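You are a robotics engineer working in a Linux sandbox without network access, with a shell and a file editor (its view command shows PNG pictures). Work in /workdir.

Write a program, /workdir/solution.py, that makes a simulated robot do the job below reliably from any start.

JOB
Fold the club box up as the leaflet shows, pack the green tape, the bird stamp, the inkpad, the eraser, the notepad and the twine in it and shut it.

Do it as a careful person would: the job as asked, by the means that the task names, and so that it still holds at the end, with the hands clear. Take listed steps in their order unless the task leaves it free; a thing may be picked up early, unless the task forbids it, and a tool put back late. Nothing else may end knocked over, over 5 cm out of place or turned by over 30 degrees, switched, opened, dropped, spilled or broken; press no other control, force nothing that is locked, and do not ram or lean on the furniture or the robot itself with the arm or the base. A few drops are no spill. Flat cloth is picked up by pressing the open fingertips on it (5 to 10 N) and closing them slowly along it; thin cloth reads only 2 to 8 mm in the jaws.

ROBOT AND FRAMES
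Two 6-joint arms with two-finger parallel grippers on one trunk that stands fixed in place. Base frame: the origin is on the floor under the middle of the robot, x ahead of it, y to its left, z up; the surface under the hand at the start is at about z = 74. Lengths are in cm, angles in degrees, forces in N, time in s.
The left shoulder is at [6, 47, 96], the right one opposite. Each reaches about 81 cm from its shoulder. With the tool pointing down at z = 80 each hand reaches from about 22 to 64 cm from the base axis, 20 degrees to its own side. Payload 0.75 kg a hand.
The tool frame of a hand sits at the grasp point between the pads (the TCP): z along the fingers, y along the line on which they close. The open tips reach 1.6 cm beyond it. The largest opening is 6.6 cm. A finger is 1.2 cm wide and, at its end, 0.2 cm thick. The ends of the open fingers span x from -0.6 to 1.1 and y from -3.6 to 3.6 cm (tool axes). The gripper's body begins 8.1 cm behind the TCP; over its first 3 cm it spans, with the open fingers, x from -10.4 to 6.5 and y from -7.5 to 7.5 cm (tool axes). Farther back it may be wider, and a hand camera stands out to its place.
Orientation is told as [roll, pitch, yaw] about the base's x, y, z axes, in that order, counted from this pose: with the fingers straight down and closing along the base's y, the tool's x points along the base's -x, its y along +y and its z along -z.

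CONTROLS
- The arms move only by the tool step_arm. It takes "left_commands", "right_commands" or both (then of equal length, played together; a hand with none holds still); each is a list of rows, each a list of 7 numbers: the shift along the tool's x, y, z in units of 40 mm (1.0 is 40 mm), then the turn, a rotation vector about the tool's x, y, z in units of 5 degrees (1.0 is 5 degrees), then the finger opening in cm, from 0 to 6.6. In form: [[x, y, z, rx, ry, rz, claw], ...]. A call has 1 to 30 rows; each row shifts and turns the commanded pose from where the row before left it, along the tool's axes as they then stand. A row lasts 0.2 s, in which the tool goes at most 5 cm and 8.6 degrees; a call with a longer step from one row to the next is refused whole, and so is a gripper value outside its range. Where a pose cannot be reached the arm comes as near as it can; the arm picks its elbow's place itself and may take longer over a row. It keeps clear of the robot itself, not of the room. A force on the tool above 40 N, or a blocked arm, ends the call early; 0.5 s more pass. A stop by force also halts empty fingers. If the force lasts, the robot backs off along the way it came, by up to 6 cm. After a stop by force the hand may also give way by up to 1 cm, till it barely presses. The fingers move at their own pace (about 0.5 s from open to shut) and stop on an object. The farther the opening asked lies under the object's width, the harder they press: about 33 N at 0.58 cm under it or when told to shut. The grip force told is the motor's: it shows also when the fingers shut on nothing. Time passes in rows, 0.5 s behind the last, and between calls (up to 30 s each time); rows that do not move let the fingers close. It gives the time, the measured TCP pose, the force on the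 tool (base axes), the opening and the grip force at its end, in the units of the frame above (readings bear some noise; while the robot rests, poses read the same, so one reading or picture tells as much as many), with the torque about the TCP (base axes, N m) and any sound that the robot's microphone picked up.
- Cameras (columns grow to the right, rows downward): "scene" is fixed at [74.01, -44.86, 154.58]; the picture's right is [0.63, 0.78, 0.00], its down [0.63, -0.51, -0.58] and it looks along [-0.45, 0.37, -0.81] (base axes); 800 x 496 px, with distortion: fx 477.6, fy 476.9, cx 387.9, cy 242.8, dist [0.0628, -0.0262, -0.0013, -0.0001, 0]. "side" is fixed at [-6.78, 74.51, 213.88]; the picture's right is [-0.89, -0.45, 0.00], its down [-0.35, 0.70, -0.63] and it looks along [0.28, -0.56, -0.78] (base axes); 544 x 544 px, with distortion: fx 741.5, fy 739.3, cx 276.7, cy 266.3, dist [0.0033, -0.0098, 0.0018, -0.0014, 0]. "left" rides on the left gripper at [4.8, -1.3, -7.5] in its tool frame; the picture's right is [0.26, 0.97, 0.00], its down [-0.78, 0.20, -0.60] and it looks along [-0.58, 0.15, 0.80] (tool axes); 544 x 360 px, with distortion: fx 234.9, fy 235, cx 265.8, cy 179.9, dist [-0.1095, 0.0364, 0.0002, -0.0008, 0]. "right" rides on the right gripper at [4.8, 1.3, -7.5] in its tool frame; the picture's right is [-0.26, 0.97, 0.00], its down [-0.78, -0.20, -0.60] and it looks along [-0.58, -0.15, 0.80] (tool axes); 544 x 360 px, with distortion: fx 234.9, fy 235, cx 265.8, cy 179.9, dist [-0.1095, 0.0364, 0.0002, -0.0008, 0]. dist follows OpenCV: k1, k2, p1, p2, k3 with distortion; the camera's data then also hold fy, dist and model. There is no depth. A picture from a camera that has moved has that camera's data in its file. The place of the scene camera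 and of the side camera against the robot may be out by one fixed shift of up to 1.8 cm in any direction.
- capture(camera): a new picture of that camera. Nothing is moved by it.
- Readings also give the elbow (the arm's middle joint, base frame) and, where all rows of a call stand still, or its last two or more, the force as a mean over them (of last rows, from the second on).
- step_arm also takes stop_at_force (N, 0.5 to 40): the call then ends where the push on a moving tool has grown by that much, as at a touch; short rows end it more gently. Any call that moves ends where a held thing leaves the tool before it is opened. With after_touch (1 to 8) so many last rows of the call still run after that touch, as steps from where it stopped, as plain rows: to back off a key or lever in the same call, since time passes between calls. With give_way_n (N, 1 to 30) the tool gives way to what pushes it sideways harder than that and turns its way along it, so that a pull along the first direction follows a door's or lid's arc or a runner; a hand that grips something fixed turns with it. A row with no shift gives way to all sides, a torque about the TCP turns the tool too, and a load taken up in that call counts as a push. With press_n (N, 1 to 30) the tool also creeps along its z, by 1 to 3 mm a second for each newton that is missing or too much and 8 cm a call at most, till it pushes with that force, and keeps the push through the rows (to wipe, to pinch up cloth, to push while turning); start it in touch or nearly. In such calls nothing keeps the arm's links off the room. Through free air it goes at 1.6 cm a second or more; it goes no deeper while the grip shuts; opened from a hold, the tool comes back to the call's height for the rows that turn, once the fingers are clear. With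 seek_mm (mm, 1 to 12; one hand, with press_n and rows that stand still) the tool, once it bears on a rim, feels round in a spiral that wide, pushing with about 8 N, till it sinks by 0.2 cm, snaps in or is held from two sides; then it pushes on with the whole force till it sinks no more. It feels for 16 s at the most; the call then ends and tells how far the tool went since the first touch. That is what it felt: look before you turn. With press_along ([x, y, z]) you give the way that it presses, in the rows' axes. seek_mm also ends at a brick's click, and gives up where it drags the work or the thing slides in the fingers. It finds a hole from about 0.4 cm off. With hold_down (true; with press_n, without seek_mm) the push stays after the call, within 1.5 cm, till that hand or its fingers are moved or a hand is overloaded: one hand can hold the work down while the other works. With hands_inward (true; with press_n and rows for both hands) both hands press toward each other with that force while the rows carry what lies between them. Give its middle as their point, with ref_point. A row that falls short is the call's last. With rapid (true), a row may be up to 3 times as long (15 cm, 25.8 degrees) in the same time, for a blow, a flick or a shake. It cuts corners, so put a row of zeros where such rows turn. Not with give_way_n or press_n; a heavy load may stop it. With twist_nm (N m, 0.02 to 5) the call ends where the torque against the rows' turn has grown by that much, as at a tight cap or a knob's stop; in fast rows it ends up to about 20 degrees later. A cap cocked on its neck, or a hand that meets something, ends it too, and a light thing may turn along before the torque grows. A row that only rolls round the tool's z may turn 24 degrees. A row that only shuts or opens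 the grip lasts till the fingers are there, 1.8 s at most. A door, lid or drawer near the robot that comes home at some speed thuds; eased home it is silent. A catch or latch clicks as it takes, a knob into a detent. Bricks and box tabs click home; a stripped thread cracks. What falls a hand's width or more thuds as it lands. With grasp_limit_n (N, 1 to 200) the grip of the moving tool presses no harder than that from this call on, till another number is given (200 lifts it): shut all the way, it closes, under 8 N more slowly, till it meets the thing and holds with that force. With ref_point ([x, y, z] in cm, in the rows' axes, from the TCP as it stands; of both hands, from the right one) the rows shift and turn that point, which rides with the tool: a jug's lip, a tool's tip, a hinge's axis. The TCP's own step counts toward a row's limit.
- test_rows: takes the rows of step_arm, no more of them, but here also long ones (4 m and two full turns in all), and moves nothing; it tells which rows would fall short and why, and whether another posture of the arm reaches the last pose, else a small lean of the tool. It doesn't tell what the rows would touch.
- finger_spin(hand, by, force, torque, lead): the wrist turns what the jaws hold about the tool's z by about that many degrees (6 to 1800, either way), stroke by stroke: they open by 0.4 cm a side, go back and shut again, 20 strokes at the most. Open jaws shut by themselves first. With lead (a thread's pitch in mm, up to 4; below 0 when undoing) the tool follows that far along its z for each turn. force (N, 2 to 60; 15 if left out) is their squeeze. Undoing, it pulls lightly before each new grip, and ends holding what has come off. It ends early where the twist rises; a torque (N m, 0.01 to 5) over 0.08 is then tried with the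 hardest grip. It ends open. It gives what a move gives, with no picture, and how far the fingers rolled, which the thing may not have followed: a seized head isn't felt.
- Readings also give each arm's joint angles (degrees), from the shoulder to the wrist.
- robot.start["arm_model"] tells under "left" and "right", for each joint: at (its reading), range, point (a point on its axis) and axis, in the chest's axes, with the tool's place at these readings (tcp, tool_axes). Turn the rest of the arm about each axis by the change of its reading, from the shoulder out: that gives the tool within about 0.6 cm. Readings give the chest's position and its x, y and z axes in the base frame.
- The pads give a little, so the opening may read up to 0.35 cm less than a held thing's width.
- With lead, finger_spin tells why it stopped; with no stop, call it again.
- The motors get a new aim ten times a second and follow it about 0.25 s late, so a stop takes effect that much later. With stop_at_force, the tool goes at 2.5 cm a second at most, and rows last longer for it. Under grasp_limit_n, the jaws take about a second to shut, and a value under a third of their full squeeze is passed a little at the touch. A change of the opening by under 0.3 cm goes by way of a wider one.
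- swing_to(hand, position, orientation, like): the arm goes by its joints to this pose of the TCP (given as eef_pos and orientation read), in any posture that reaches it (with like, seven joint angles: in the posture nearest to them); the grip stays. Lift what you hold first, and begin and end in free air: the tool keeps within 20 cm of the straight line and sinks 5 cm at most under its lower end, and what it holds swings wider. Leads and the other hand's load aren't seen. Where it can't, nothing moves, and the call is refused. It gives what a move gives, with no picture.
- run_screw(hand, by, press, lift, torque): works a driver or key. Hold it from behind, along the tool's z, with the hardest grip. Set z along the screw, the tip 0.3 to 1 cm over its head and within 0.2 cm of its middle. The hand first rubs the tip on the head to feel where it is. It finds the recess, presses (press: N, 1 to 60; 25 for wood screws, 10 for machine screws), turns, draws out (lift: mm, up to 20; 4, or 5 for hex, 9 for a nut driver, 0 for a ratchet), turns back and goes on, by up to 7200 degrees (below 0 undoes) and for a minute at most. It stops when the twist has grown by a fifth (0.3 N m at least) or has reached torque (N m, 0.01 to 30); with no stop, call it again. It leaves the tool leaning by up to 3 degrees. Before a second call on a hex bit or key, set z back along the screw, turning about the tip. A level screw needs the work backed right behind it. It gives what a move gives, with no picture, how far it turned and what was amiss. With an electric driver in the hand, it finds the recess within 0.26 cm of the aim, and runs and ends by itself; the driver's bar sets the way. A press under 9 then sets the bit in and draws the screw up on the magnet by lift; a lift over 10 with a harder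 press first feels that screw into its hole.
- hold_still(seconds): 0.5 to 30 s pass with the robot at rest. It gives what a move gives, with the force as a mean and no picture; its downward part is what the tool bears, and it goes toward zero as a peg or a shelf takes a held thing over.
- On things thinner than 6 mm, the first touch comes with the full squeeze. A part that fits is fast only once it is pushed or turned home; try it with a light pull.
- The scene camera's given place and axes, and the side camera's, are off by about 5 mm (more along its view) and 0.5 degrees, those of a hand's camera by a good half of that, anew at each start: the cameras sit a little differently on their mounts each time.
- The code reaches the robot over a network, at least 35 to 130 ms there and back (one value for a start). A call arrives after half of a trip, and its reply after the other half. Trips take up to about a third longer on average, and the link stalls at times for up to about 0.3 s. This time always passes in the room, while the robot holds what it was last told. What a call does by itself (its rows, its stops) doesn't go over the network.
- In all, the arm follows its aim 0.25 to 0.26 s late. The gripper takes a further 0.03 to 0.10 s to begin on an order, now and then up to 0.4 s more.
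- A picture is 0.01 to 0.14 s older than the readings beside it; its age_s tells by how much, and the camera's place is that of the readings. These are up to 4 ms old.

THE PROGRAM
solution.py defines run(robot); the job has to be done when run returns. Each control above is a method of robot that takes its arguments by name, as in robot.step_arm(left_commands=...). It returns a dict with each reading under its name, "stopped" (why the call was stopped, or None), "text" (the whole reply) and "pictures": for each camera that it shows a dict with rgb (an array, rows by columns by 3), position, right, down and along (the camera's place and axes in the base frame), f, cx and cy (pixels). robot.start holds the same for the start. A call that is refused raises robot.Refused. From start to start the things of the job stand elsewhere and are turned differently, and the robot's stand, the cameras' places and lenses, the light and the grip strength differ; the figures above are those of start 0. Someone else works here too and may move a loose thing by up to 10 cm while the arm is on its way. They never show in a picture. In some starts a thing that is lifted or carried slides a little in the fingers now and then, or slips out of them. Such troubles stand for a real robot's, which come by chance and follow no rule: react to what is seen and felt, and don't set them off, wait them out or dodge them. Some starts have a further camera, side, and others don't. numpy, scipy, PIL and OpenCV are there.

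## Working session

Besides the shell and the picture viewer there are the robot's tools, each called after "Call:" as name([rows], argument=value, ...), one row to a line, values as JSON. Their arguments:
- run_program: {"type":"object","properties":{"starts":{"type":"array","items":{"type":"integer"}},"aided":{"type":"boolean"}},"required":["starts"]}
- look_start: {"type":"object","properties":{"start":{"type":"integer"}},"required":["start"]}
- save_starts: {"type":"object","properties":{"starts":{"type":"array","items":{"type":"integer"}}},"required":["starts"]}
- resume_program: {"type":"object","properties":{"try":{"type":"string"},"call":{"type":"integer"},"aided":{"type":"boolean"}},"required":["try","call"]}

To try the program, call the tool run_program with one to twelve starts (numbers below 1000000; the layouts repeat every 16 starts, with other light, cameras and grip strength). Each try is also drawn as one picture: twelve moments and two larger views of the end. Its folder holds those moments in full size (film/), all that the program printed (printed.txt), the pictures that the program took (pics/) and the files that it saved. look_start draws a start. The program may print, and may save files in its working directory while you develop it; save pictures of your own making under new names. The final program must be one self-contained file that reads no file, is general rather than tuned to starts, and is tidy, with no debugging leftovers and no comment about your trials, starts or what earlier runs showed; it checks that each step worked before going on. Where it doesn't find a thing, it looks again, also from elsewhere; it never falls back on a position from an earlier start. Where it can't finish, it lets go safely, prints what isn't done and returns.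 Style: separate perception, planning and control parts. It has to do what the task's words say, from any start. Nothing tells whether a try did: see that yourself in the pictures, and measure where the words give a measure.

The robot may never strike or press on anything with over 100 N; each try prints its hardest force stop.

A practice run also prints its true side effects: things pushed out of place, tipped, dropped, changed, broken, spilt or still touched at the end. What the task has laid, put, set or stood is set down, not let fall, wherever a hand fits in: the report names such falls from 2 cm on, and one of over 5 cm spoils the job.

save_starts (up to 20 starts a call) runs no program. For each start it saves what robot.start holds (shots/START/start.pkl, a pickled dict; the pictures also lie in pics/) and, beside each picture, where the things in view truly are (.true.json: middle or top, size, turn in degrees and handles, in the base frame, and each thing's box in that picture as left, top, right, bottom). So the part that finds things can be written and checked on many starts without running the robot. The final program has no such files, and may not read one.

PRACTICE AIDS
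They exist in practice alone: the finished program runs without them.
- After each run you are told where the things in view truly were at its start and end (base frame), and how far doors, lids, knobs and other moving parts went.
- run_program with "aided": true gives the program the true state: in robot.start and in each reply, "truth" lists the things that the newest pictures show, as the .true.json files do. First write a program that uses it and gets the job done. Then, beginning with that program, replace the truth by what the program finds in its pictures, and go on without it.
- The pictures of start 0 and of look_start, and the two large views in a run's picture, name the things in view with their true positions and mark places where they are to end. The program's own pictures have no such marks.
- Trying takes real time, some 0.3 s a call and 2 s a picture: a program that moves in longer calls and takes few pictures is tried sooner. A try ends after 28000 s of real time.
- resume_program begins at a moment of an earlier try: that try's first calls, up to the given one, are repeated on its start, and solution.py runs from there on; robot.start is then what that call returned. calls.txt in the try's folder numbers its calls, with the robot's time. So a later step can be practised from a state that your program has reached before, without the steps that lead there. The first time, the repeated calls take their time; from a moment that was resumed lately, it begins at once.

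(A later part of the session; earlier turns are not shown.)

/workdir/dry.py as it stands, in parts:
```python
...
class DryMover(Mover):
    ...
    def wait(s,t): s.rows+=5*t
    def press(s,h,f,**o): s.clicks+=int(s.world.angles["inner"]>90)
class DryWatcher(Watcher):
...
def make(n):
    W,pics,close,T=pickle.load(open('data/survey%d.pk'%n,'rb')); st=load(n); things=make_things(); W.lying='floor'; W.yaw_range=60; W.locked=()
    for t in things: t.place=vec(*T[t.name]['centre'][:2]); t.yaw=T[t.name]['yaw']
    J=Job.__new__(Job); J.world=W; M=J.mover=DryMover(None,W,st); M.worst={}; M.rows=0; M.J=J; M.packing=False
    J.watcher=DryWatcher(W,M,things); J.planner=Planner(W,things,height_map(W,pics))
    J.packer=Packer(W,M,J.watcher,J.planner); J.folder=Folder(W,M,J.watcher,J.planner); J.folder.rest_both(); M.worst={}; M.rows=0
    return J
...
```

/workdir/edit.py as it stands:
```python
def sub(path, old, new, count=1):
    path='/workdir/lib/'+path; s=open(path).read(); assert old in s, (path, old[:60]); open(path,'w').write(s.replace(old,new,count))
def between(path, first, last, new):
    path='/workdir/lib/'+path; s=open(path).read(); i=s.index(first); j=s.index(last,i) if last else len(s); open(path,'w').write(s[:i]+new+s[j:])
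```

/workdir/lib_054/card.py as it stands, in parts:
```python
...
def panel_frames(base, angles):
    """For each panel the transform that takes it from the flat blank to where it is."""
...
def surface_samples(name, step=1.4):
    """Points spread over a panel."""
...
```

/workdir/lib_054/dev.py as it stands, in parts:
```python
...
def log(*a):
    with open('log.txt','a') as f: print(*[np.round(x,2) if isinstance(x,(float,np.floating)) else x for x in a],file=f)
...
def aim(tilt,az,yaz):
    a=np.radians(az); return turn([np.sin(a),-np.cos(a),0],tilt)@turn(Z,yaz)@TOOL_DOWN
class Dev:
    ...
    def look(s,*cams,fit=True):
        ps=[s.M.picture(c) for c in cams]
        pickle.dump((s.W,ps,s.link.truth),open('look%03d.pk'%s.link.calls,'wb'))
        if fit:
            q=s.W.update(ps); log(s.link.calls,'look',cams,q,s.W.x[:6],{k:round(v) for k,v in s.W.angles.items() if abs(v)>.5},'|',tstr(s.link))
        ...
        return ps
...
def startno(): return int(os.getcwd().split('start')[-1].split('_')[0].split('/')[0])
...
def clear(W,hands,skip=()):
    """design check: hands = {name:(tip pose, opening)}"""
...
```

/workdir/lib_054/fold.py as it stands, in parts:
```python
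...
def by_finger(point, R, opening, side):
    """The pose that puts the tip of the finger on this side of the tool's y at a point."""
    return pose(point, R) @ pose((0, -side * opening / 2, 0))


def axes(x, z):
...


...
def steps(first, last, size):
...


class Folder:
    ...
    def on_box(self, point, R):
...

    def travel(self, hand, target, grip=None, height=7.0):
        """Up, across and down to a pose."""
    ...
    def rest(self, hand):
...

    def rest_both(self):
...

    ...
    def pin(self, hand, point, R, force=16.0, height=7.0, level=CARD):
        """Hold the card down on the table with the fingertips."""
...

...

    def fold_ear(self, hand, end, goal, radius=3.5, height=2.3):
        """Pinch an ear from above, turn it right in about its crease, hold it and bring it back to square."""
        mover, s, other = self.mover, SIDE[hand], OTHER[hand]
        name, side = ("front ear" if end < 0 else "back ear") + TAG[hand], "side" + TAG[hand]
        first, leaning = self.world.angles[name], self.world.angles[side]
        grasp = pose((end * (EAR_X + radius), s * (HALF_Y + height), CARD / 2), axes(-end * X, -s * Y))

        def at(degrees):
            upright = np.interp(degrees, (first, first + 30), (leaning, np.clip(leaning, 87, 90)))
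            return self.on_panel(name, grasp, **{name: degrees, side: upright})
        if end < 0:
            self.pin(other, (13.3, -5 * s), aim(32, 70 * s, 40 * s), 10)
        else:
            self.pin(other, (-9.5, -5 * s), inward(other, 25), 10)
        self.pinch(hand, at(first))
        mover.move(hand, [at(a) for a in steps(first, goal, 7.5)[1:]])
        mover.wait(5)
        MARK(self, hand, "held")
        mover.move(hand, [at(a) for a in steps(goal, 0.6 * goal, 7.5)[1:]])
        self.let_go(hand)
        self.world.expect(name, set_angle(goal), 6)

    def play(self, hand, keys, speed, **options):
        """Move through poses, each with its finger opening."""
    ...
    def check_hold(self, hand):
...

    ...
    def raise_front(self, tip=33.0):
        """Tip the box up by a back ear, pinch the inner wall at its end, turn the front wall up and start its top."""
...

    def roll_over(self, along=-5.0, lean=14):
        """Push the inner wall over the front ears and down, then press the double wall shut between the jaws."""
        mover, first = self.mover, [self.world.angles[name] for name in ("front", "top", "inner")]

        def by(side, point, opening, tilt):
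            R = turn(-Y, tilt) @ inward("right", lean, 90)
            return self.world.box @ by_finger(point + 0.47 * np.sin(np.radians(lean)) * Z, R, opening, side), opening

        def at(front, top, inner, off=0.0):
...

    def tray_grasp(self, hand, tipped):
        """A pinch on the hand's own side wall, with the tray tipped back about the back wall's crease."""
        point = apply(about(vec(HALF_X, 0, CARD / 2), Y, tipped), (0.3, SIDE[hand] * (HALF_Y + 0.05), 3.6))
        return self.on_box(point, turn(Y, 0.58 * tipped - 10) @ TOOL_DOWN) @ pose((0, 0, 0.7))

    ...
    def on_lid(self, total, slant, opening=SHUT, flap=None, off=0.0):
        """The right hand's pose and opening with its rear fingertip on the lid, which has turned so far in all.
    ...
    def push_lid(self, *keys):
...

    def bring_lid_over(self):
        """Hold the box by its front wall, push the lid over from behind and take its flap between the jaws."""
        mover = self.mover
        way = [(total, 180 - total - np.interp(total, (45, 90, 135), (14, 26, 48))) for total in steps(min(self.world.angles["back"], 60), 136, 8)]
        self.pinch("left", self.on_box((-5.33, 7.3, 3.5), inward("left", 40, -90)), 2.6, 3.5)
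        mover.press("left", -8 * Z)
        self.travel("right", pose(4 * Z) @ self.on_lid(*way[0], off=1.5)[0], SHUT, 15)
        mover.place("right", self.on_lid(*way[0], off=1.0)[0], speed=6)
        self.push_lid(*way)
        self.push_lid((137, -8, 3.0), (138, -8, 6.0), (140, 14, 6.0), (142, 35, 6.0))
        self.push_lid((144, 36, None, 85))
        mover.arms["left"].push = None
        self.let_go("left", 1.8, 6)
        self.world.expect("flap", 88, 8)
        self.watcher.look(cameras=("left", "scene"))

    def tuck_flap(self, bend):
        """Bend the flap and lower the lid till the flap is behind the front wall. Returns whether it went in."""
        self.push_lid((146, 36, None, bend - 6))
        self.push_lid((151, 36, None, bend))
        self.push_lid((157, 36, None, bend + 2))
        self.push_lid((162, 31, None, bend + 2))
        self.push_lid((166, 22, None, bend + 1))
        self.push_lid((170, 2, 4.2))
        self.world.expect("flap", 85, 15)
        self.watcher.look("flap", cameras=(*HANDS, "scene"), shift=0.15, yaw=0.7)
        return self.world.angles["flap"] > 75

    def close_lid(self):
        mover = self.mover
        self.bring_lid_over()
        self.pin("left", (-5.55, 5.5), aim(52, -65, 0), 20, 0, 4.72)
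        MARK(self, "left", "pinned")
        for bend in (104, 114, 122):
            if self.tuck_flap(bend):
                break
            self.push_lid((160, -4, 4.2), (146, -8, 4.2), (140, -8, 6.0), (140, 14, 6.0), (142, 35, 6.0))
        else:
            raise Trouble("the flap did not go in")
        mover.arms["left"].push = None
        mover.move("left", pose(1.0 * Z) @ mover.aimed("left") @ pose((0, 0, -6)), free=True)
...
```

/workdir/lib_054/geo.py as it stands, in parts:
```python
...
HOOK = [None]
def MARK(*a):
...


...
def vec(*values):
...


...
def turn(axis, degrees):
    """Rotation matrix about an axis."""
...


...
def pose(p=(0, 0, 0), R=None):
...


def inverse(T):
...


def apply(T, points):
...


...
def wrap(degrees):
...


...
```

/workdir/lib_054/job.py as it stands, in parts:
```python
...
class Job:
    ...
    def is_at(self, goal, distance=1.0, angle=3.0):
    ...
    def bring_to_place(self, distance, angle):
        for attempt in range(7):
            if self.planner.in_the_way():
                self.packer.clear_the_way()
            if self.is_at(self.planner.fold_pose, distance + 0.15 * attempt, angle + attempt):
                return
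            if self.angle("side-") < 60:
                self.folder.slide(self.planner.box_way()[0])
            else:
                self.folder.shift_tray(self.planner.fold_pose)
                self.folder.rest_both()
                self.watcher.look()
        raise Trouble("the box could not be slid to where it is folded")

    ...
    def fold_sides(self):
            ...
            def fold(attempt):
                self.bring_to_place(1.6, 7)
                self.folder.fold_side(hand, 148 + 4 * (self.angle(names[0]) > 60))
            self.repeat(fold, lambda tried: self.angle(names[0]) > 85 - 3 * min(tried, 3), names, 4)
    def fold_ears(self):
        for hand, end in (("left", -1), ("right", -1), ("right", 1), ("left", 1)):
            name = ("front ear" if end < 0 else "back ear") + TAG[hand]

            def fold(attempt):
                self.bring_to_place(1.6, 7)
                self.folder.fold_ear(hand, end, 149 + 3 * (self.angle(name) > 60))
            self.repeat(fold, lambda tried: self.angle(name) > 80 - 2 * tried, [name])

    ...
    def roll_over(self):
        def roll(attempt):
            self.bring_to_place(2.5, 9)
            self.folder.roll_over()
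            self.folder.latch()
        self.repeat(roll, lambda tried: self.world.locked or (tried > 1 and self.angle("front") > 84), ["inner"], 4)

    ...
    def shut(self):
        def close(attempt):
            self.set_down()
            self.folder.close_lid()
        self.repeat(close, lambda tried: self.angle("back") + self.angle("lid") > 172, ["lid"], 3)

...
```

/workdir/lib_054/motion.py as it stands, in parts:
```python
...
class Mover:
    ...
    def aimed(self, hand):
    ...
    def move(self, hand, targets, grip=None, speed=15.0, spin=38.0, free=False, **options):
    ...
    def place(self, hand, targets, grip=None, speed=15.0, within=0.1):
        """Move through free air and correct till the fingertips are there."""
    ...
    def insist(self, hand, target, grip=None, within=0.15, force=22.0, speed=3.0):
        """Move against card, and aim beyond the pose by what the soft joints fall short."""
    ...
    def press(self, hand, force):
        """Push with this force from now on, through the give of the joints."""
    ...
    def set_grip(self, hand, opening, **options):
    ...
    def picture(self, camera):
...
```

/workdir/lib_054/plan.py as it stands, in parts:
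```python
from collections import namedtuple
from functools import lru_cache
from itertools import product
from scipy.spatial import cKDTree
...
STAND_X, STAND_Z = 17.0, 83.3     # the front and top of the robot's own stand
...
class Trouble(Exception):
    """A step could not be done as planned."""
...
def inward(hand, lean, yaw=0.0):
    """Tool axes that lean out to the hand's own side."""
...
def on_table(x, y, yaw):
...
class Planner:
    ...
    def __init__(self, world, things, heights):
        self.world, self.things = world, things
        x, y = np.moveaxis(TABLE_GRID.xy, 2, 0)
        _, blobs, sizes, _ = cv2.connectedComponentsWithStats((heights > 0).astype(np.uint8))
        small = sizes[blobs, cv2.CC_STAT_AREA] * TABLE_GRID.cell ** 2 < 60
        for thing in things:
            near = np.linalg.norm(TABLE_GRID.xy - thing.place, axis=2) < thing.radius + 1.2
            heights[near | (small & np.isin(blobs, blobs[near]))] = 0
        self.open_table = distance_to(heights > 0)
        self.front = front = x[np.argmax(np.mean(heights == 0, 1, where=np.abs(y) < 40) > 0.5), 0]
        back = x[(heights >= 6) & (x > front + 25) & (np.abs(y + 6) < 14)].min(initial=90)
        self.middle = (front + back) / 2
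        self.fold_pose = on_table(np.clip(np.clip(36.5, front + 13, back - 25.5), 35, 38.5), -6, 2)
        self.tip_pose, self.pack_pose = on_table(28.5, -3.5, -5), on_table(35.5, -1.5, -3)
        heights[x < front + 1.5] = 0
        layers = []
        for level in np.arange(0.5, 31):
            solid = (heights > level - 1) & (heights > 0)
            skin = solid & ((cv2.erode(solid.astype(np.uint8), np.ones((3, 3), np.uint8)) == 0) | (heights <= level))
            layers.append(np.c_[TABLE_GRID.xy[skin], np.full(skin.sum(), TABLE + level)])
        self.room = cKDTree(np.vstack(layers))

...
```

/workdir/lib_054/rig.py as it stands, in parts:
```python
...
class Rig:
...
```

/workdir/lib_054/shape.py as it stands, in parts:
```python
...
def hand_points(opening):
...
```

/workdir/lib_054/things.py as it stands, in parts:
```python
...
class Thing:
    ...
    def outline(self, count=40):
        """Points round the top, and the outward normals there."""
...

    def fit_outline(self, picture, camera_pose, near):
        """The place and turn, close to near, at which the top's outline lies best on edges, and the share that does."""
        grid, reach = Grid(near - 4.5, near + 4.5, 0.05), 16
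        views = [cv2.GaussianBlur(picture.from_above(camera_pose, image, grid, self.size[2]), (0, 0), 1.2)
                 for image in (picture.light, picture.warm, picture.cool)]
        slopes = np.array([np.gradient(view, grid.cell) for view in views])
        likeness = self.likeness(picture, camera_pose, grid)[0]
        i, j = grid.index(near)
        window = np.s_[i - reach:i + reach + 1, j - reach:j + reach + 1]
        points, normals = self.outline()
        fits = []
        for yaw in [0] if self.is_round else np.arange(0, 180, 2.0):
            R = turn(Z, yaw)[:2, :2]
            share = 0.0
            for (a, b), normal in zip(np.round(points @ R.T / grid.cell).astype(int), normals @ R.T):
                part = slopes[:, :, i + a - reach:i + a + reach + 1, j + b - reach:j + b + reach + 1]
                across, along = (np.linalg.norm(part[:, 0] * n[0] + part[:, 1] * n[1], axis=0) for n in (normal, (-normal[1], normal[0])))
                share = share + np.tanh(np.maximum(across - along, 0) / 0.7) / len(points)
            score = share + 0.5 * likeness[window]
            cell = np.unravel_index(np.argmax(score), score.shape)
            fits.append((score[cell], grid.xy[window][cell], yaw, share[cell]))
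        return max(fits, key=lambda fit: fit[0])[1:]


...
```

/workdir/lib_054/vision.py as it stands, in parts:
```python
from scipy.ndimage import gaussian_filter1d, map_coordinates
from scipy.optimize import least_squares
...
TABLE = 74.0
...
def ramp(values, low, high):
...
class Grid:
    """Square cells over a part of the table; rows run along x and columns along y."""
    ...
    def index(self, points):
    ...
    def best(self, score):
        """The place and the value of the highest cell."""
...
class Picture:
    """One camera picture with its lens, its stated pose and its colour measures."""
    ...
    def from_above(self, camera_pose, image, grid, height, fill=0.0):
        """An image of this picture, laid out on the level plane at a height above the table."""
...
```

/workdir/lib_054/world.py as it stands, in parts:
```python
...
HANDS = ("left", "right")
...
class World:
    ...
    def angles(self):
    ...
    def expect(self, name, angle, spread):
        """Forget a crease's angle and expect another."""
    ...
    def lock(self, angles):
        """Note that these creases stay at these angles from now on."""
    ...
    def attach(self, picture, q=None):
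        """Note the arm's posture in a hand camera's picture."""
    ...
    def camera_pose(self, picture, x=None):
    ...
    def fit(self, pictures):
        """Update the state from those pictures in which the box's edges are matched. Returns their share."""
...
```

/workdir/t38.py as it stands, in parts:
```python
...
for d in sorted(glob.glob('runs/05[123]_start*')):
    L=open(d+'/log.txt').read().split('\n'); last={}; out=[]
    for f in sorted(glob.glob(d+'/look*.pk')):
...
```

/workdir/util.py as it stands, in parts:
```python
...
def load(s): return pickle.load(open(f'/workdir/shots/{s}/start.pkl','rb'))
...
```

View /workdir/v.png

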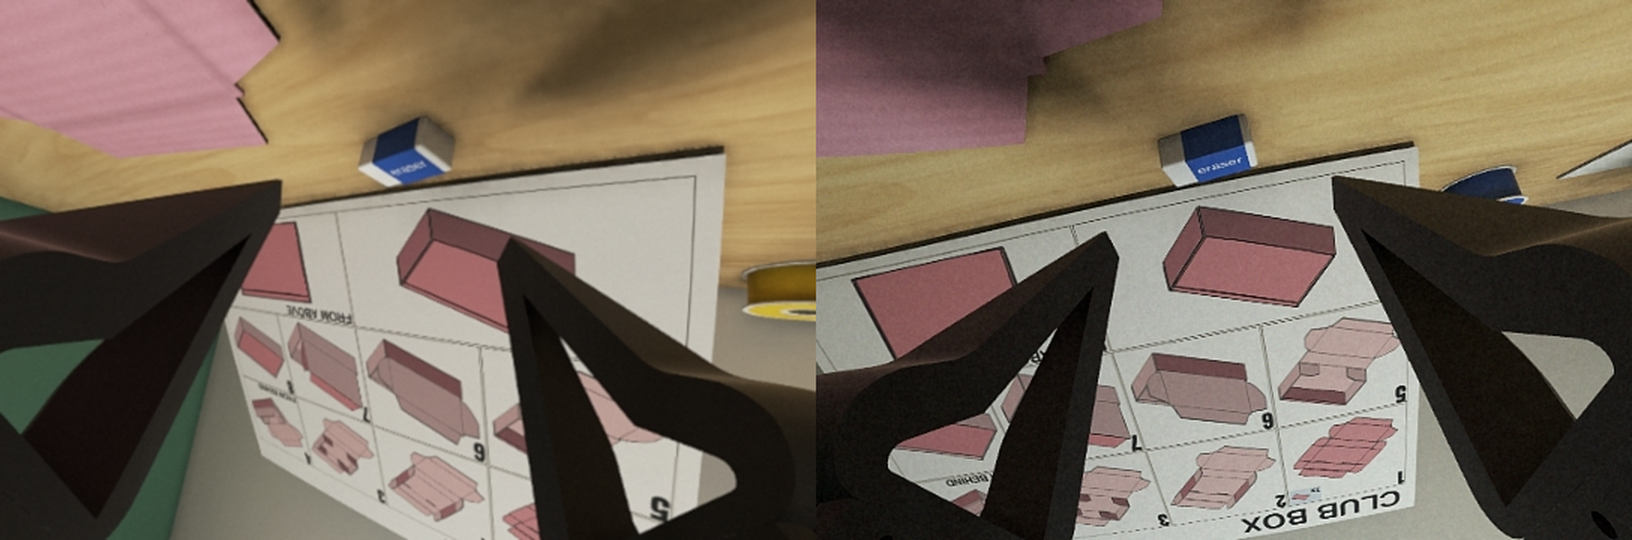

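```bash
cd /workdir; head -5 runs/054_start105/calls.txt | cut -c1-150; cat > e55.py <<'E'
from edit import *
between('things.py','    def fit_outline(self, picture, camera_pose, near):','        return max(fits, key=lambda fit: fit[0])[1:]','''    def seen_edges(self, place, yaw, eye):
        """The top's outline and the foot of the sides that face the eye, as seen in the top's plane, with normals and weights."""
        points, normals = (v @ turn(Z, yaw)[:2, :2].T for v in self.outline())
        foot = (eye[:2] - place - points) * self.size[2] / (eye[2] - TABLE)
        shown = ramp((foot * normals).sum(1), 0.2, 0.7)
        facing = shown > 0
        return np.vstack([points, (points + foot)[facing]]), np.vstack([normals, normals[facing]]), np.r_[np.ones(len(points)), shown[facing]]

    def fit_outline(self, picture, camera_pose, near):
        """The place and turn, close to near, at which the thing's edges are best seen, and the share that is."""
        grid, reach = Grid(near - 8, near + 8, 0.05), 26
        views = [cv2.GaussianBlur(picture.from_above(camera_pose, image, grid, self.size[2]), (0, 0), 1.2)
                 for image in (picture.light, picture.warm, picture.cool)]
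        slopes = np.array([np.gradient(view, grid.cell) for view in views])

        @lru_cache(None)
        def edge(degrees):
            across, along = (np.linalg.norm(slopes[:, 0] * n[0] + slopes[:, 1] * n[1], axis=0) for n in turn(Z, degrees)[:2, :2].T)
            return np.tanh(np.maximum(across - along, 0) / 0.7)

        def window(image, offset=(0, 0)):
            i, j = np.clip(grid.index(near + offset), reach, grid.shape[0] - reach - 1)
            return image[i - reach:i + reach + 1, j - reach:j + reach + 1]
        colour, likeness = (window(image) for image in (grid.xy, self.likeness(picture, camera_pose, grid)[0]))
        fits = []
        for yaw in [0] if self.is_round else np.arange(0, 180, 2.0):
            points, normals, weights = self.seen_edges(near, yaw, camera_pose[:3, 3])
            headings = np.round(np.degrees(np.arctan2(normals[:, 1], normals[:, 0]))) % 180
            share = sum(w * window(edge(h), p) for p, h, w in zip(points, headings, weights)) / weights.sum()
            score = share + 0.5 * likeness
            cell = np.unravel_index(np.argmax(score), score.shape)
            fits.append((score[cell], colour[cell], yaw, share[cell]))
        return max(fits, key=lambda fit: fit[0])[1:]''')
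sub('things.py','colour, likeness = (window','places, likeness = (window'); sub('things.py','colour[cell], yaw','places[cell], yaw')
sub('things.py','from scipy.ndimage import','from functools import lru_cache\nfrom scipy.ndimage import')
E
cat lib/../edit.py 2>/dev/null | head -20; python e55.py; grep -n "class Grid" -A24 lib/vision.py
cat > t44.py <<'E'
import sys,re,glob,json,importlib.util; sys.path[:0]=['lib']
from rig import *
sp=importlib.util.spec_from_file_location('old','lib_054/things.py'); old=importlib.util.module_from_spec(sp); sp.loader.exec_module(old)
N={'tape':0,'stamp':1,'inkpad':2,'eraser':3,'notepad':4,'twine':5}
rows=[]
for d in sys.argv[1:]:
    cks=sorted(glob.glob(d+'/s[0-9].ck')); W=pickle.load(open(cks[min(1,len(cks)-1)],'rb'))[0].world
    caps=[int(re.match(r'\s*(\d+)',l).group(1)) for l in open(d+'/calls.txt') if 'capture' in l]
    pics=[f for f in sorted(glob.glob(d+'/pics/*.png'),key=lambda f:int(os.path.basename(f).split('_')[0])) if not os.path.basename(f).startswith('000')]
    for l in open(d+'/log.txt'):
        m=re.match(r'(\d+) locate (\w+) \[\s*(\S+)\s+(\S+)\s*\].*\| \[(\S+), (\S+), \S+\] (\S+)',l)
        if not m or int(m[1]) not in caps or caps.index(int(m[1]))>=len(pics): continue
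        f=pics[caps.index(int(m[1]))]; cam=f[:-4].split('_')[-1]; J=json.load(open(f[:-3]+'json')); J['rgb']=np.array(Image.open(f).convert('RGB'))
        if cam not in HANDS: continue
        p=Picture(cam,J); W.attach(p,POSTURE[cam]); C=W.camera_pose(p); true=vec(float(m[5]),float(m[6])); out=[]
        for mk in (old.make_things,make_things):
            t=mk()[N[m[2]]]; t.place=vec(float(m[3]),float(m[4])); grid=Grid(t.place-4,t.place+4,.1); s,c=t.likeness(p,C,grid)
            near,sc=grid.best(cv2.GaussianBlur(s*(.3+.7*c),(0,0),2)); t0=time.time(); pl,yaw,sh=t.fit_outline(p,C,near)
            e=0 if t.is_round or m[7]=='None' else wrap((yaw-float(m[7]))*(4 if t.size[0]==t.size[1] else 2))/(4 if t.size[0]==t.size[1] else 2)
            out.append((*(pl-true),e,sh,time.time()-t0))
        rows.append(out)
        if np.hypot(out[0][0]-out[1][0],out[0][1]-out[1][1])>.25 or abs(out[0][2]-out[1][2])>5 or out[1][3]<.5: print(d[-8:],m[1],m[2],'%.2f'%sc,np.round(out[0],2),np.round(out[1],2))
r=np.array(rows); print(len(r),np.median(np.abs(r),0))
E
timeout 500 python t44.py runs/054_start105 runs/054_start98 runs/054_start110 runs/054_start3 2>&1 | tail -40
```

```text
1 6.3 s step_arm
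2 6.5 s capture
3 6.6 s capture
4 10.0 s step_arm
5 10.1 s capture
def sub(path, old, new, count=1):
    path='/workdir/lib/'+path; s=open(path).read(); assert old in s, (path, old[:60]); open(path,'w').write(s.replace(old,new,count))
def between(path, first, last, new):
    path='/workdir/lib/'+path; s=open(path).read(); i=s.index(first); j=s.index(last,i) if last else len(s); open(path,'w').write(s[:i]+new+s[j:])
16:class Grid:
17-    """Square cells over a part of the table; rows run along x and columns along y."""
18-
19-    def __init__(self, low, high, cell):
20-        self.low, self.cell = vec(*low), cell
21-        self.xy = np.stack(np.meshgrid(*(np.arange(a, b, cell) for a, b in zip(low, high)), indexing="ij"), -1)
22-        self.shape = self.xy.shape[:2]
23-
24-    def index(self, points):
25-        cells = np.round((np.asarray(points)[..., :2] - self.low) / self.cell).astype(int)
26-        return tuple(np.moveaxis(np.clip(cells, 0, np.array(self.shape) - 1), -1, 0))
27-
28-    def best(self, score):
29-        """The place and the value of the highest cell."""
30-        cell = np.unravel_index(np.argmax(score), self.shape)
31-        return self.xy[cell], float(score[cell])
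32-
33-
34-TABLE_GRID = Grid((4, -72), (90, 62), 0.5)
35-
36-
37-class Picture:
38-    """One camera picture with its lens, its stated pose and its colour measures."""
39-
40-    def __init__(self, camera, data):
Traceback (most recent call last):
  File "/workdir/t44.py", line 2, in <module>
    from rig import *
  File "/workdir/lib/rig.py", line 2, in <module>
    from dev import *
  File "/workdir/lib/dev.py", line 3, in <module>
    from motion import *
  File "/workdir/lib/motion.py", line 2, in <module>
    from plan import *
  File "/workdir/lib/plan.py", line 5, in <module>
    from things import *
  File "/workdir/lib/things.py", line 122
    return max(fits, key=lambda fit: fit[0])[1:]        return max(fits, key=lambda fit: fit[0])[1:]
                                                        ^^^^^^
SyntaxError: invalid syntax
```

```bash
cd /workdir; cat > e56.py <<'E'
from edit import *
sub('things.py','        return max(fits, key=lambda fit: fit[0])[1:]        return','        return')
between('fold.py','    def roll_over(self','    def tray_grasp','''    def astride(self, side, x, z, opening, tilt):
        """The right hand's pose and opening across the front wall, with its outer (1) or inner (-1) fingertip at a point."""
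        R = turn(-Y, tilt) @ inward("right", 14, 90)
        return self.world.box @ by_finger((x, -5.0, z + 0.11), R, opening, side), opening

    def roll_over(self):
        """Push the inner wall over the front ears and down, while the outer finger backs the front wall."""
        mover, first = self.mover, [self.world.angles[name] for name in ("front", "top", "inner")]
        outer = -6.6 if sum(first) < 125 else -5.85

        def at(front, top, inner, off=0.0):
            heading = front + top + inner
            radius = np.interp(heading, (200, 245), (3.3, 3.9))
            frame = panel_frames(np.eye(4), {"front": front, "top": top, "inner": inner})["inner"]
            x, _, z = apply(frame, (-HALF_X - WALL - WALL_TOP - radius, 0, -off)) - 0.3 * max(0, np.sin(np.radians(heading))) * X
            opening = np.interp(heading, (120, 165), (0, 1)) * max(0, x - outer)
            return self.astride(-1, x, z, opening, np.interp(heading, (100, 160, 220, 245), (7, 0, 0, -5)))
        keys = [(66, 42, 4, 0.3), (80, 58, 8), (82, 68, 10), (84, 78, 12), (85, 83, 18), (86, 88, 25), (86.5, 90, 32),
                (87, 92, 40), (88, 94, 52), (89, 94, 62)]
        if sum(first) < 125:
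            way = [at(*first, 1.8), at(*first, 0.6)] + [at(*key) for key in keys if sum(key) > sum(first)]
        else:
            behind = -HALF_X - 1.0 - WALL * np.cos(np.radians(min(first[0], 55)))
            way = [self.astride(1, *key, 20) for key in ((behind, 8, 6.4), (behind, 2.8, 6.4), (-6.1, 3.6, 6.4), (-5.9, 3.6, 4.6))]
            way += [at(*key) for key in keys[5:]]
        self.pin("left", (8.5, 1.0), inward("left", 30), 18)
        self.travel("right", *way[0], 12)
        for index, key in enumerate(way[1:], 1):
            self.play("right", [key], 3.2)
            MARK(self, "right", "roll", index)
            if np.linalg.norm(mover.arms["right"].force) > 26:
                self.play("right", way[index - 1::-1], 6)
                raise Trouble("the inner wall caught on an ear")
        mover.insist("right", *way[-1], force=12)
        MARK(self, "right", "low")

    def close_wall(self):
        """Press the double wall shut between the jaws, which rise a little so that the tabs pass over the floor."""
        mover, arm = self.mover, self.mover.arms["right"]
        self.play("right", [self.astride(-1, -3.95, 1.3, 2.0, -4), self.astride(-1, -4.9, 1.5, 0.9, 0)], 2)
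        for tilt in (0, 6, 12):
            mover.move("right", self.astride(0, -5.3, 1.5 + tilt / 30, SHUT, tilt)[0], SHUT, 2)
            MARK(self, "right", "squeeze", tilt)
            if arm.width < 1.1:
                break
        else:
            raise Trouble("the double wall did not close")
        mover.move("right", self.astride(0, -5.3, 1.2, SHUT, 0)[0], speed=2)
        self.rest("left")
        MARK(self, "right", "shut")
        for name, angle in (("front", 89), ("top", 73), ("inner", 107)):
            self.world.expect(name, angle, 3)
        self.watcher.look(cameras=("left", "scene"), shift=0.7)

    def latch(self):
        """With the right hand round the double wall, press on its top till the tabs click into the floor."""
        mover, R = self.mover, inward("left", 32, -25)
        self.travel("left", self.on_box((-5.25, 6, 5.8), R), SHUT, 10)
        mover.move("left", self.on_box((-5.25, 6, 4.95), R), speed=2)
        for force, opening, squeeze in ((12, SHUT, 8), (20, SHUT, 8), (20, 1.2, 8), (12, SHUT, 20), (22, SHUT, 8), (28, SHUT, 5), (28, 1.2, 8)):
            if mover.clicks < 2:
                mover.set_grip("right", opening, grasp_limit_n=squeeze)
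                mover.press("left", -force * Z)
                MARK(self, "left", "press", force, opening, squeeze, mover.arms["right"].width)
        mover.set_grip("right", 2.5, grasp_limit_n=200)
        self.rest("left")
        mover.move("right", mover.aimed("right") @ pose((0, 0, -7)), free=True)
        if mover.clicks >= 2:
            self.world.lock({"front": 90, "top": 81, "inner": 99, "side+": 89, "side-": 89, "front ear+": 90, "front ear-": 90})

''')
sub('job.py','''            self.folder.roll_over()
''','''            self.folder.roll_over()
            self.folder.close_wall()
''')
sub('job.py','''lambda tried: self.world.locked or (tried > 1 and self.angle("front") > 84), ["inner"], 4)''','''lambda tried: self.world.locked, ["inner"], 5)''')
between('fold.py','    def bring_lid_over(self):','        mover.arms["left"].push = None\n        mover.move("left", pose(1.0 * Z)','''    def bring_lid_over(self):
        """Hold the box by its front wall, push the lid over from behind and take its flap between the jaws."""
        mover = self.mover
        way = [(total, 180 - total - np.interp(total, (45, 90, 135), (14, 26, 48))) for total in steps(min(self.world.angles["back"], 60), 136, 8)]
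        R = turn(-Y, 5) @ inward("left", 40, -90)
        self.travel("left", self.on_box((-5.33, 6.6, 6.0), R), 3.0, 9)
        mover.move("left", self.on_box((-5.33, 6.8, 3.7), R), speed=4)
        mover.set_grip("left", SHUT)
        MARK(self, "left", "pinched")
        self.check_hold("left")
        mover.press("left", -8 * Z)
        self.travel("right", pose(4 * Z) @ self.on_lid(*way[0], off=1.5)[0], SHUT, 15)
        mover.place("right", self.on_lid(*way[0], off=1.0)[0], speed=6)
        self.push_lid(*way)
        self.push_lid((137, -8, 3.0), (138, -8, 6.0), (140, 14, 6.0), (142, 35, 6.0))
        self.push_lid((143, 36, None, 82))
        mover.arms["left"].push = None
        self.play("left", [(self.on_box(point, R), 1.8) for point in ((-5.7, 6.8, 3.9), (-6.1, 7.2, 5.1), (-7.0, 10.2, 8.6))], 6)
        self.world.expect("flap", 85, 8)

    def pin_front(self):
        """Hold the box down by the top of its front wall."""
        mover = self.mover
        for x in (-5.4, -5.15):
            self.watcher.look(cameras=("left", "scene"))
            self.pin("left", (x, 5.5), aim(52, -65, 25), 18, 0, 4.72)
            MARK(self, "left", "pinned")
            tip = apply(inverse(self.world.box), mover.tip("left")[:3, 3])
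            if tip[2] > 4.2 and tip[0] > -6.3:
                return
            mover.arms["left"].push = None
            mover.move("left", [self.on_box(point, aim(52, -65, 25)) for point in ((-7.2, 6, 5.5), (-7.2, 10, 8.6))], free=True)
        raise Trouble("the front wall could not be held down")

    def tuck_flap(self, bend):
        """Bend the flap and lower the lid till the flap is behind the front wall."""
        self.push_lid((146, 36, None, bend - 6))
        self.push_lid((151, 36, None, bend))
        self.push_lid((157, 36, None, bend + 2))
        self.push_lid((162, 31, None, bend + 2))
        self.push_lid((166, 22, None, bend + 1))
        self.push_lid((170, 2, 4.2))
        self.world.expect("flap", 85, 15)
        self.watcher.look("flap", cameras=(*HANDS, "scene"), shift=0.15, yaw=0.7)
        if self.world.angles["flap"] < 75:
            raise Trouble("the flap did not go in")

    def close_lid(self, bend):
        mover = self.mover
        self.bring_lid_over()
        self.pin_front()
        self.tuck_flap(bend)
''')
sub('job.py','self.folder.close_lid()','self.folder.close_lid(104 + 3 * attempt)')
sub('job.py','''> 172, ["lid"], 3)''','''> 172, ["lid"], 4)''')
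E
python e56.py; timeout 500 python t44.py runs/054_start105 runs/054_start98 runs/054_start110 runs/054_start3 2>&1 | tail -40
```

```text
start105 41 eraser 0.99 [-1.9   0.25 88.    0.88  0.15] [-0.85 -0.05  2.    0.89  0.44]
start105 50 eraser 0.99 [-1.8   0.25 87.    0.87  0.15] [-0.7   0.    3.    0.94  0.44]
start105 52 eraser 0.99 [-1.9   0.25 87.    0.9   0.16] [-0.85  0.    3.    0.93  0.45]
start105 61 eraser 0.99 [-1.75  0.2  88.    0.87  0.16] [-0.7  -0.05  2.    0.95  0.64]
start105 63 eraser 0.99 [-1.9   0.25 88.    0.88  0.24] [-0.85  0.    0.    0.91  0.65]
77 [[0.3  0.1  0.   0.97 0.22]
 [0.3  0.1  0.   0.95 0.59]]
```

```bash
cd /workdir; cat > e57.py <<'E'
from edit import *
sub('fold.py','''    def fold_ear(self, hand, end, goal, radius=3.5, height=2.3):''','''    def fold_ear(self, hand, end, goal):''')
sub('fold.py','''        grasp = pose((end * (EAR_X + radius), s * (HALF_Y + height), CARD / 2), axes(-end * X, -s * Y))
''','''        radius, lean = (3.5, 0) if end < 0 else (3.75, 7)
        grasp = pose((end * (EAR_X + radius), s * (HALF_Y + 2.3), CARD / 2), turn(Z, s * lean) @ axes(-end * X, -s * Y))
''')
sub('fold.py','self.pin(other, (-9.5, -5 * s), inward(other, 25), 10)','self.pin(other, (-9.4, -5 * s), aim(28, 120 * s, 0), 10)')
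sub('job.py','''                self.bring_to_place(1.6, 7)
                self.folder.fold_ear''','''                self.bring_to_place(*((0.7, 4) if attempt else (1.6, 7)))
                self.folder.fold_ear''')
sub('job.py','80 - 2 * tried, [name])','80 - 2 * tried, [name], 4)')
E
python e57.py; cat > t45.py <<'E'
from dry import *
J=make(16); W=J.world; M=J.mover; F=J.folder
for t in J.watcher.things: t.place=vec(70,50)
def card(tag):
    return clear(W,{h:(M.tip(h),M.arms[h].width) for h in HANDS})
for x,y,yaw in ((34.2,-6,5),(34.2,-5,-3),(36.6,-7.4,5),(37.5,-7.5,2),(38.5,-7,2),(40,-6.5,2)):
    W.put(on_table(x,y,yaw)); out=[]
    for k in HINGES: W.expect(k,86.5 if 'side' in k or 'front ear' in k else -15 if 'ear' in k else 0,1)
    for hand in ('right','left'):
        M.worst={}
        geo.HOOK[0]=(lambda who,tag,*a: print('   ',a,card(tag))) if x==34.2 and y==-6 else None
        try: F.fold_ear(hand,1,149)
        except Trouble as e: out.append(str(e))
        out.append(' '.join('%s %.1f'%kv for kv in M.worst.items() if kv[0] in('reach','plat','hands'))); F.rest_both()
    print(x,y,yaw,out)
E
python t45.py; grep -h "look" runs/054_start*/log.txt | grep "back ear+" | cut -c1-60 | head -20;  sed -n 1,44p lib/kin.py
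```

```text
    ('pinched',) l reach 46 plat 3.1 low 0.11 body 5.1 front:0.0 top:0.3 side+:0.1 front ear+:0.1 | r reach 47 plat 19.7 low 2.24 body 10.4 back ear-:0.0 | hands 10.0
    ('held',) l reach 46 plat 3.1 low 0.11 body 5.1 front:0.0 top:0.3 side+:0.1 front ear+:0.1 | r reach 46 plat 11.5 low 2.39 body 10.4 side-:0.1 | hands 3.9
    ('pinched',) l reach 54 plat 17.6 low 2.24 body 10.4 back ear+:0.0 | r reach 37 plat 5.0 low 0.11 body 5.1 front:0.0 top:0.3 side-:0.1 front ear-:0.1 | hands 10.0
    ('held',) l reach 53 plat 10.7 low 2.39 body 10.4 side+:0.1 | r reach 37 plat 5.0 low 0.11 body 5.1 front:0.0 top:0.3 side-:0.1 front ear-:0.1 | hands 3.9
34.2 -6 5 ['reach 12.4 plat 3.2 hands 3.4', 'reach 5.5 plat 5.3 hands 3.1']
34.2 -5 -3 ['reach 13.3 plat 4.8 hands 3.4', 'reach 4.8 plat 3.6 hands 3.1']
36.6 -7.4 5 ['reach 11.5 plat 5.6 hands 3.4', 'reach 2.9 plat 7.7 hands 3.1']
37.5 -7.5 2 ['reach 11.2 plat 7.1 hands 3.4', 'reach 1.7 plat 7.9 hands 3.1']
38.5 -7 2 ['reach 10.3 plat 8.1 hands 3.4', 'reach 1.4 plat 8.9 hands 3.1']
40 -6.5 2 ['reach 8.8 plat 9.6 hands 3.4', 'reach 0.8 plat 10.4 hands 3.1']
146 look leriscsi 0.90 [36.7 -7.   4.8] err [-0.1  0.  -0.2]
253 look leriscsi 0.93 [36.1 -7.7  4.7] err [-0.3  0.   0.7]
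295 look leriscsi 0.93 [36.4 -6.7  3. ] err [-0.2  0.1  0. ]
320 look leriscsi 0.93 [36.6 -7.   3.4] err [-0.3  0.1  0.4]
167 look leriscsi 0.83 [36.8 -6.1  2. ] err [ 0.3  0.2 -0. ]
273 look leriscsi 0.89 [35.8 -5.7  1.4] err [0.2 0.2 0.4] ba
188 look leriscsi 0.86 [35.5 -6.   4. ] err [-0.5  0.   0. ]
293 look leriscsi 0.90 [34.7 -5.6  4.2] err [-0.6  0.1  0.2]
803 look leriscsi 0.90 [35.4 -0.9 -1.3] err [-0.4 -0.  -0.3]
195 look leriscsi 0.88 [34.9 -6.   4.4] err [-0.1  0.1  0.4]
164 look leriscsi 0.88 [36.6 -6.6  2. ] err [-0.3 -0.4  0. ]
268 look leriscsi 0.93 [35.9 -6.1  1.1] err [-0.5 -0.4  0.1]
204 look leriscsi 0.87 [34.8 -6.3  3.6] err [-0.3 -0.2 -0.4]
183 look leriscsi 0.85 [36.9 -5.6  0.6] err [ 0.  -0.2  0.6]
287 look leriscsi 0.91 [36.5 -5.6 -1.4] err [-0.1 -0.1  0.6]
168 look leriscsi 0.91 [36.3 -6.3 -1.5] err [-0.  -0.3 -0.5]
275 look leriscsi 0.95 [35.8 -6.3 -1.9] err [-0.1 -0.2 -0.9]
188 look leriscsi 0.89 [37.1 -6.5  2. ] err [-0.1 -0.1  0. ]
296 look leriscsi 0.91 [36.5 -6.1  1.1] err [-0.3 -0.   0.1]
197 look leriscsi 0.84 [35.3 -6.1  3.7] err [ 0.   0.1 -0.3]
from geo import *


class Kinematics:
    """Forward and inverse kinematics of one arm, from the robot's own arm model."""
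    MOVING = [0, 1, 3, 4, 5, 6]

    def __init__(self, model, chest):
        keep = self.MOVING
        self.at = np.array(model["at"])[keep]
        self.limits = np.array(model["range"])[keep]
        self.points = np.array(model["point"])[keep] + chest
        self.axes = np.array([unit(vec(*model["axis"][i])) for i in keep])
        u, _, vt = np.linalg.svd(np.array(model["tool_axes"]).T)
        self.tool = pose(np.array(model["tcp"]) + chest, u @ vt)
        self.shoulder = self.points[1]

    def forward(self, q):
        """The tool's pose, and the point and axis of each joint."""
        T, points, axes = np.eye(4), [], []
        for point, axis, angle in zip(self.points, self.axes, q - self.at):
            points.append(apply(T, point))
            axes.append(T[:3, :3] @ axis)
            T = T @ about(point, axis, angle)
        return T @ self.tool, np.array(points), np.array(axes)

    def jacobian(self, q):
        """Shift (cm) and turn (degrees) of the tool per degree of each joint."""
        T, points, axes = self.forward(q)
        return T, np.vstack([np.radians(np.cross(axes, T[:3, 3] - points)).T, axes.T])

    def solve(self, target, q):
        """Joint angles for a pose, starting from q; None if it is out of reach."""
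        q = np.array(q, float)
        weight = vec(1, 1, 1, 0.3, 0.3, 0.3)
        for _ in range(40):
            T, J = self.jacobian(q)
            error = weight * np.r_[target[:3, 3] - T[:3, 3], to_rotvec(target[:3, :3] @ T[:3, :3].T)]
            if np.linalg.norm(error) < 0.01:
                return q
            J = weight[:, None] * J
            step = J.T @ np.linalg.solve(J @ J.T + 1e-4 * np.eye(6), error)
            q = np.clip(q + step * min(1.0, 20.0 / np.abs(step).max()), *self.limits.T)
        return None
```

```bash
cd /workdir; cat > t46.py <<'E'
import sys; sys.path[:0]=['lib']
from fold import *
from itertools import product
from scipy.spatial import cKDTree
base={"side+":87,"side-":87,"front ear+":86,"front ear-":86}
F=panel_frames(np.eye(4),base)
card=cKDTree(np.vstack([apply(F[n],surface_samples(n,.2)) for n in base]))
P=hand_points(0); s=-1; end=1
g=pose((EAR_X+3.75,s*(HALF_Y+2.3),CARD/2),turn(Z,s*7)@axes(-X,-s*Y))
other=cKDTree(np.vstack([apply(panel_frames(np.eye(4),{**base,'side-':89,'back ear-':a})['back ear-']@g,hand_points(.2)[::2]) for a in (90,110,130,149)]))
res=[]
for x,y,lean,az,yaw in product((-9.3,-9.8),(1.5,3,4,5),(15,20,25),(90,110,130),(-30,0,30)):
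    R=aim(lean,az*s,yaw); p=apply(pose((x,-y*s,.4),R),P); w=apply(on_table(34.3,-6,5),p)
    plat=np.hypot(np.maximum(w[:,0]-17,0),np.maximum(w[:,2]-83.3,0)).min()
    c=card.query(p,distance_upper_bound=3)[0].min(); h=other.query(p[::2],distance_upper_bound=6)[0].min()
    res.append((min(plat-2.9,c-.3,(h-2)/2),x,y,lean,az,yaw,plat,c,h))
res.sort(reverse=True)
for r in res[:10]: print(np.round(r,1))
print([np.round(r,1) for r in res if r[1:6] in((-9.3,5,25,90,0),(-9.8,5,25,90,0))])
E
python t46.py
```

```text
[  0.   -9.8   5.   25.  130.    0.    3.2   0.4   2.1]
[ -0.2  -9.8   5.   20.  130.    0.    2.8   0.8   1.6]
[-2.0e-01 -9.8e+00  4.0e+00  2.5e+01  1.3e+02  3.0e+01  2.8e+00  1.0e-01
  1.6e+00]
[-2.0e-01 -9.8e+00  5.0e+00  2.5e+01  1.3e+02  3.0e+01  2.8e+00  1.0e-01
  2.1e+00]
[-2.0e-01 -9.3e+00  5.0e+00  2.0e+01  1.3e+02  3.0e+01  2.8e+00  1.0e-01
  1.7e+00]
[-2.0e-01 -9.3e+00  4.0e+00  2.5e+01  1.3e+02  3.0e+01  3.3e+00  1.0e-01
  1.6e+00]
[ -0.2  -9.3   5.   20.  130.    0.    3.3   0.4   1.5]
[-2.0e-01 -9.3e+00  5.0e+00  2.5e+01  1.3e+02  0.0e+00  3.7e+00  1.0e-01
  1.8e+00]
[ -0.2  -9.8   4.   25.  130.    0.    3.3   0.3   1.5]
[ -0.3  -9.3   5.   25.  130.   30.    3.3   0.    2.1]
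[array([-1.8, -9.3,  5. , 25. , 90. ,  0. ,  1.1,  1.5,  3.5]), array([-2.3, -9.8,  5. , 25. , 90. ,  0. ,  0.6,  2. ,  3.8])]
```

```bash
cd /workdir; cat > e58.py <<'E'
from edit import *
sub('fold.py','''            self.pin(other, (-9.4, -5 * s), aim(28, 120 * s, 0), 10)''','''            off_stand = np.interp(self.world.box[0, 3], (34.2, 36.6), (35, 0))
            self.pin(other, (-9.6, -5 * s), aim(25, (90 + off_stand) * s, 0), 10)''')
E
python e58.py; sed -i 's/def press(s,h,f,\*\*o): s.clicks+=int(s.world.angles\["inner"\]>90)/def press(s,h,f,**o): s.clicks+=int(s.world.angles["inner"]>90)/' dry.py; cat > t47.py <<'E'
from dry import *
for x,y,yaw in ((33.6,-6,6),(33.6,-5,-3),(38,-7.2,5)):
    J=make(16); W=J.world; M=J.mover; F=J.folder
    for t in J.watcher.things: t.place=vec(70,50)
    J.planner.fold_pose=on_table(x,y,yaw); W.put(J.planner.fold_pose); J.planner.in_the_way=lambda:[]
    for i,(name,step) in enumerate(J.steps()):
        if i<2 or i==10 or (i>5 and x>33.6) or (i>5 and yaw<0): continue
        M.worst={}
        try: step()
        except Trouble as e: print('  TROUBLE',e)
        print(x,y,yaw,name,' '.join('%s %.1f'%kv for kv in M.worst.items() if kv[0] in('reach','plat','hands','body','q4')))
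E
python t47.py
```

```text
33.6 -6 6 folding the sides reach 4.8 plat 8.3 body 3.7 hands 5.1 q4 20.4
33.6 -6 6 folding the ears reach 6.0 plat 2.4 body 5.2 hands 2.8 q4 24.4
33.6 -6 6 raising the front wall reach 7.6 plat 0.0 body 8.0 hands 4.8 q4 21.6
33.6 -6 6 rolling the front wall over reach 6.6 plat 4.0 body 4.9 hands 2.1 q4 19.2
33.6 -6 6 folding the back wall reach 3.0 plat 4.0 body 3.8 hands 3.7 q4 32.4
33.6 -6 6 folding the lid's flap reach 5.6 plat 10.5 body 3.6 hands 4.3 q4 32.4
33.6 -6 6 folding the lid's wings reach 1.9 plat 12.2 body 3.7 hands 5.9 q4 30.7
33.6 -6 6 setting the box on its floor reach 13.8 plat 3.2 body 10.8 hands 20.0 q4 39.7
33.6 -6 6 shutting the lid reach 5.6 plat 3.8 body 4.2 hands 3.3 q4 22.5
33.6 -5 -3 folding the sides reach 5.2 plat 9.5 body 3.7 hands 5.1 q4 23.9
33.6 -5 -3 folding the ears reach 5.2 plat 2.7 body 5.2 hands 2.8 q4 22.7
33.6 -5 -3 raising the front wall reach 7.6 plat 1.3 body 8.0 hands 5.0 q4 30.4
33.6 -5 -3 rolling the front wall over reach 5.1 plat 3.1 body 4.9 hands 2.1 q4 25.7
38 -7.2 5 folding the sides reach 1.4 plat 12.2 body 3.7 hands 5.1 q4 25.3
38 -7.2 5 folding the ears reach 2.2 plat 3.8 body 5.2 hands 4.4 q4 23.7
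38 -7.2 5 raising the front wall reach 5.6 plat 3.2 body 8.0 hands 5.0 q4 23.2
38 -7.2 5 rolling the front wall over reach 2.5 plat 6.3 body 4.9 hands 2.1 q4 25.3
```

```bash
cd /workdir; cat > t48.py <<'E'
from dry import *
J=make(16); W=J.world; M=J.mover; F=J.folder
for t in J.watcher.things: t.place=vec(70,50)
for x,y,yaw in ((34,-6,3),(34.5,-6,3),(35,-6,3),(35.3,-5.8,6),(36,-6,3),(37,-6,3)):
    W.put(on_table(x,y,yaw))
    for k in HINGES: W.expect(k,86.5 if 'side' in k or 'ear' in k else 0,1)
    out=[]
    def hook(who,tag,*a):
        out.append('%s %.1f'%(a[0],M.worst['plat'])); M.worst['plat']=99
    geo.HOOK[0]=hook; M.worst={}
    F.raise_front(); F.rest_both(); print(x,yaw,out)
E
python t48.py; for d in runs/054_start*; do awk '/CK s3/{f=1} f{print} /CK s4/{exit}' $d/log.txt | grep -E "pinched r|STOP|trouble" | cut -c1-120 | head -3; done
```

```text
34 3 ['pinched 14.7', 'tipped 15.2', 'pinched 0.6', '45 0.1', '96 5.3', '96 6.0', '92 5.6', 'held 99.0', '52 4.6', 'out 6.4', 'down 15.2']
34.5 3 ['pinched 14.7', 'tipped 15.7', 'pinched 1.1', '45 0.4', '96 5.5', '96 6.3', '92 6.0', 'held 99.0', '52 4.9', 'out 6.7', 'down 15.7']
35 3 ['pinched 14.7', 'tipped 16.2', 'pinched 1.6', '45 0.9', '96 5.6', '96 6.7', '92 6.4', 'held 99.0', '52 5.2', 'out 6.8', 'down 16.2']
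35.3 6 ['pinched 14.7', 'tipped 16.2', 'pinched 1.1', '45 0.4', '96 5.5', '96 6.4', '92 6.1', 'held 99.0', '52 4.9', 'out 6.7', 'down 16.2']
36 3 ['pinched 14.7', 'tipped 17.1', 'pinched 2.6', '45 1.9', '96 6.0', '96 7.5', '92 7.2', 'held 99.0', '52 6.0', 'out 7.1', 'down 17.1']
37 3 ['pinched 14.7', 'tipped 18.1', 'pinched 3.0', '45 2.9', '96 6.5', '96 8.3', '92 8.0', 'held 99.0', '52 6.8', 'out 7.5', 'down 18.1']
281 pinched r [5.7 5.9 2.4] F [ 4  4 -1] w 0.16 | [35.5, -5.9] 2.0  back ear+=88
301 pinched r [5.5 6.  2.5] F [0 0 4] w 0.19 | [35.1, -5.8] 5.0  back ear+=88
276 pinched r [5.6 6.  2.6] F [4 3 0] w 0.18 | [36.2, -5.8] 2.0  back ear+=87
295 pinched r [5.6 6.2 2.7] F [ 1 -1  1] w 0.18 | [36.5, -5.4] -1.0  back ear+=88
282 pinched r [5.4 6.  2.5] F [-5 -6  1] w 0.16 | [35.8, -6.1] -1.0  back ear+=87
304 pinched r [5.6 6.1 2.6] F [7 8 0] w 0.19 | [36.6, -6.1] 2.0  back ear+=88
311 pinched r [5.4 5.9 2.4] F [5 5 0] w 0.17 | [35.0, -5.9] 4.0  back ear+=89
302 pinched r [5.5 5.8 2.6] F [-3 -3  0] w 0.2 | [36.7, -6.3] 1.0  back ear+=88
283 pinched r [5.2 5.8 2.2] F [-1 -1  0] w 0.19 | [35.8, -6.6] 6.0  back ear+=89
```

```bash
cd /workdir; cat > e59.py <<'E'
from edit import *
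sub('plan.py','back - 25.5), 35, 38.5)','back - 25.5), 35.4, 38.5)')
sub('job.py','''            if self.is_at(self.planner.fold_pose, distance + 0.15 * attempt, angle + attempt):
                return
            if self.angle("side-") < 60:
''','''            flat = self.angle("side-") < 60
            roomy = flat or self.world.box[0, 3] > STAND_X + 17.8 - 0.15 * attempt
            if roomy and self.is_at(self.planner.fold_pose, distance + 0.15 * attempt, angle + attempt):
                return
            if flat:
''')
sub('job.py','''            self.bring_to_place(1.6, 7)
            self.folder.raise_front()''','''            self.bring_to_place(*((0.7, 4) if attempt else (1.6, 7)))
            self.folder.raise_front()''')
E
python e59.py; cat > solution.py <<'E'
import sys; sys.path[:0]=['/workdir/lib','/workdir']
from rig import *
@guard
def run(robot):
    LIMIT[0]=900
    if startno()==98: Rig(robot,'054/s4').run(5,5)
    else: Rig(robot,'054/s10').run(11,11)
E
timeout 200 python dry.py 16 2>&1 | grep -v "^    " | tail -12
```

```text
16 laying the blank out 56s cpu 5 reach 9.9 plat 3.5 body 7.4 hands 3.3 room 1.8 q4 8.7 things 6.0
16 folding the sides 82s cpu 4 reach 3.1 plat 11.2 body 3.7 hands 5.1 room 5.1 q4 22.9 things 2.7
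16 folding the ears 129s cpu 6 reach 4.0 plat 2.9 body 5.2 hands 4.3 room 6.3 q4 22.4 things 6.7
16 raising the front wall 47s cpu 2 reach 5.8 plat 1.6 body 8.0 hands 4.9 room 6.3 q4 22.4 things 8.2
16 rolling the front wall over 41s cpu 3 reach 4.5 plat 6.0 body 4.9 hands 2.1 room 6.3 q4 22.3 things 8.3
16 folding the back wall 33s cpu 2 reach 3.0 plat 4.0 body 3.8 hands 3.7 room 6.3 q4 32.4 things 8.5
16 folding the lid's flap 42s cpu 2 reach 5.6 plat 10.5 body 3.6 hands 4.3 room 0.6 q4 32.4 things 6.2
16 folding the lid's wings 81s cpu 3 reach 1.9 plat 12.2 body 3.7 hands 5.9 room 4.7 q4 30.7 things 2.2
16 setting the box on its floor 15s cpu 1 reach 13.8 plat 3.2 body 10.8 hands 20.0 room 18.9 q4 39.7 things 12.6
16 packing the things 123s cpu 13 reach 4.1 plat 3.5 body 8.7 hands 10.5 room 2.0 q4 25.2
16 shutting the lid 59s cpu 2 reach 5.6 plat 3.8 body 4.2 hands 3.3 room 2.5 q4 22.5 things 2.6
```

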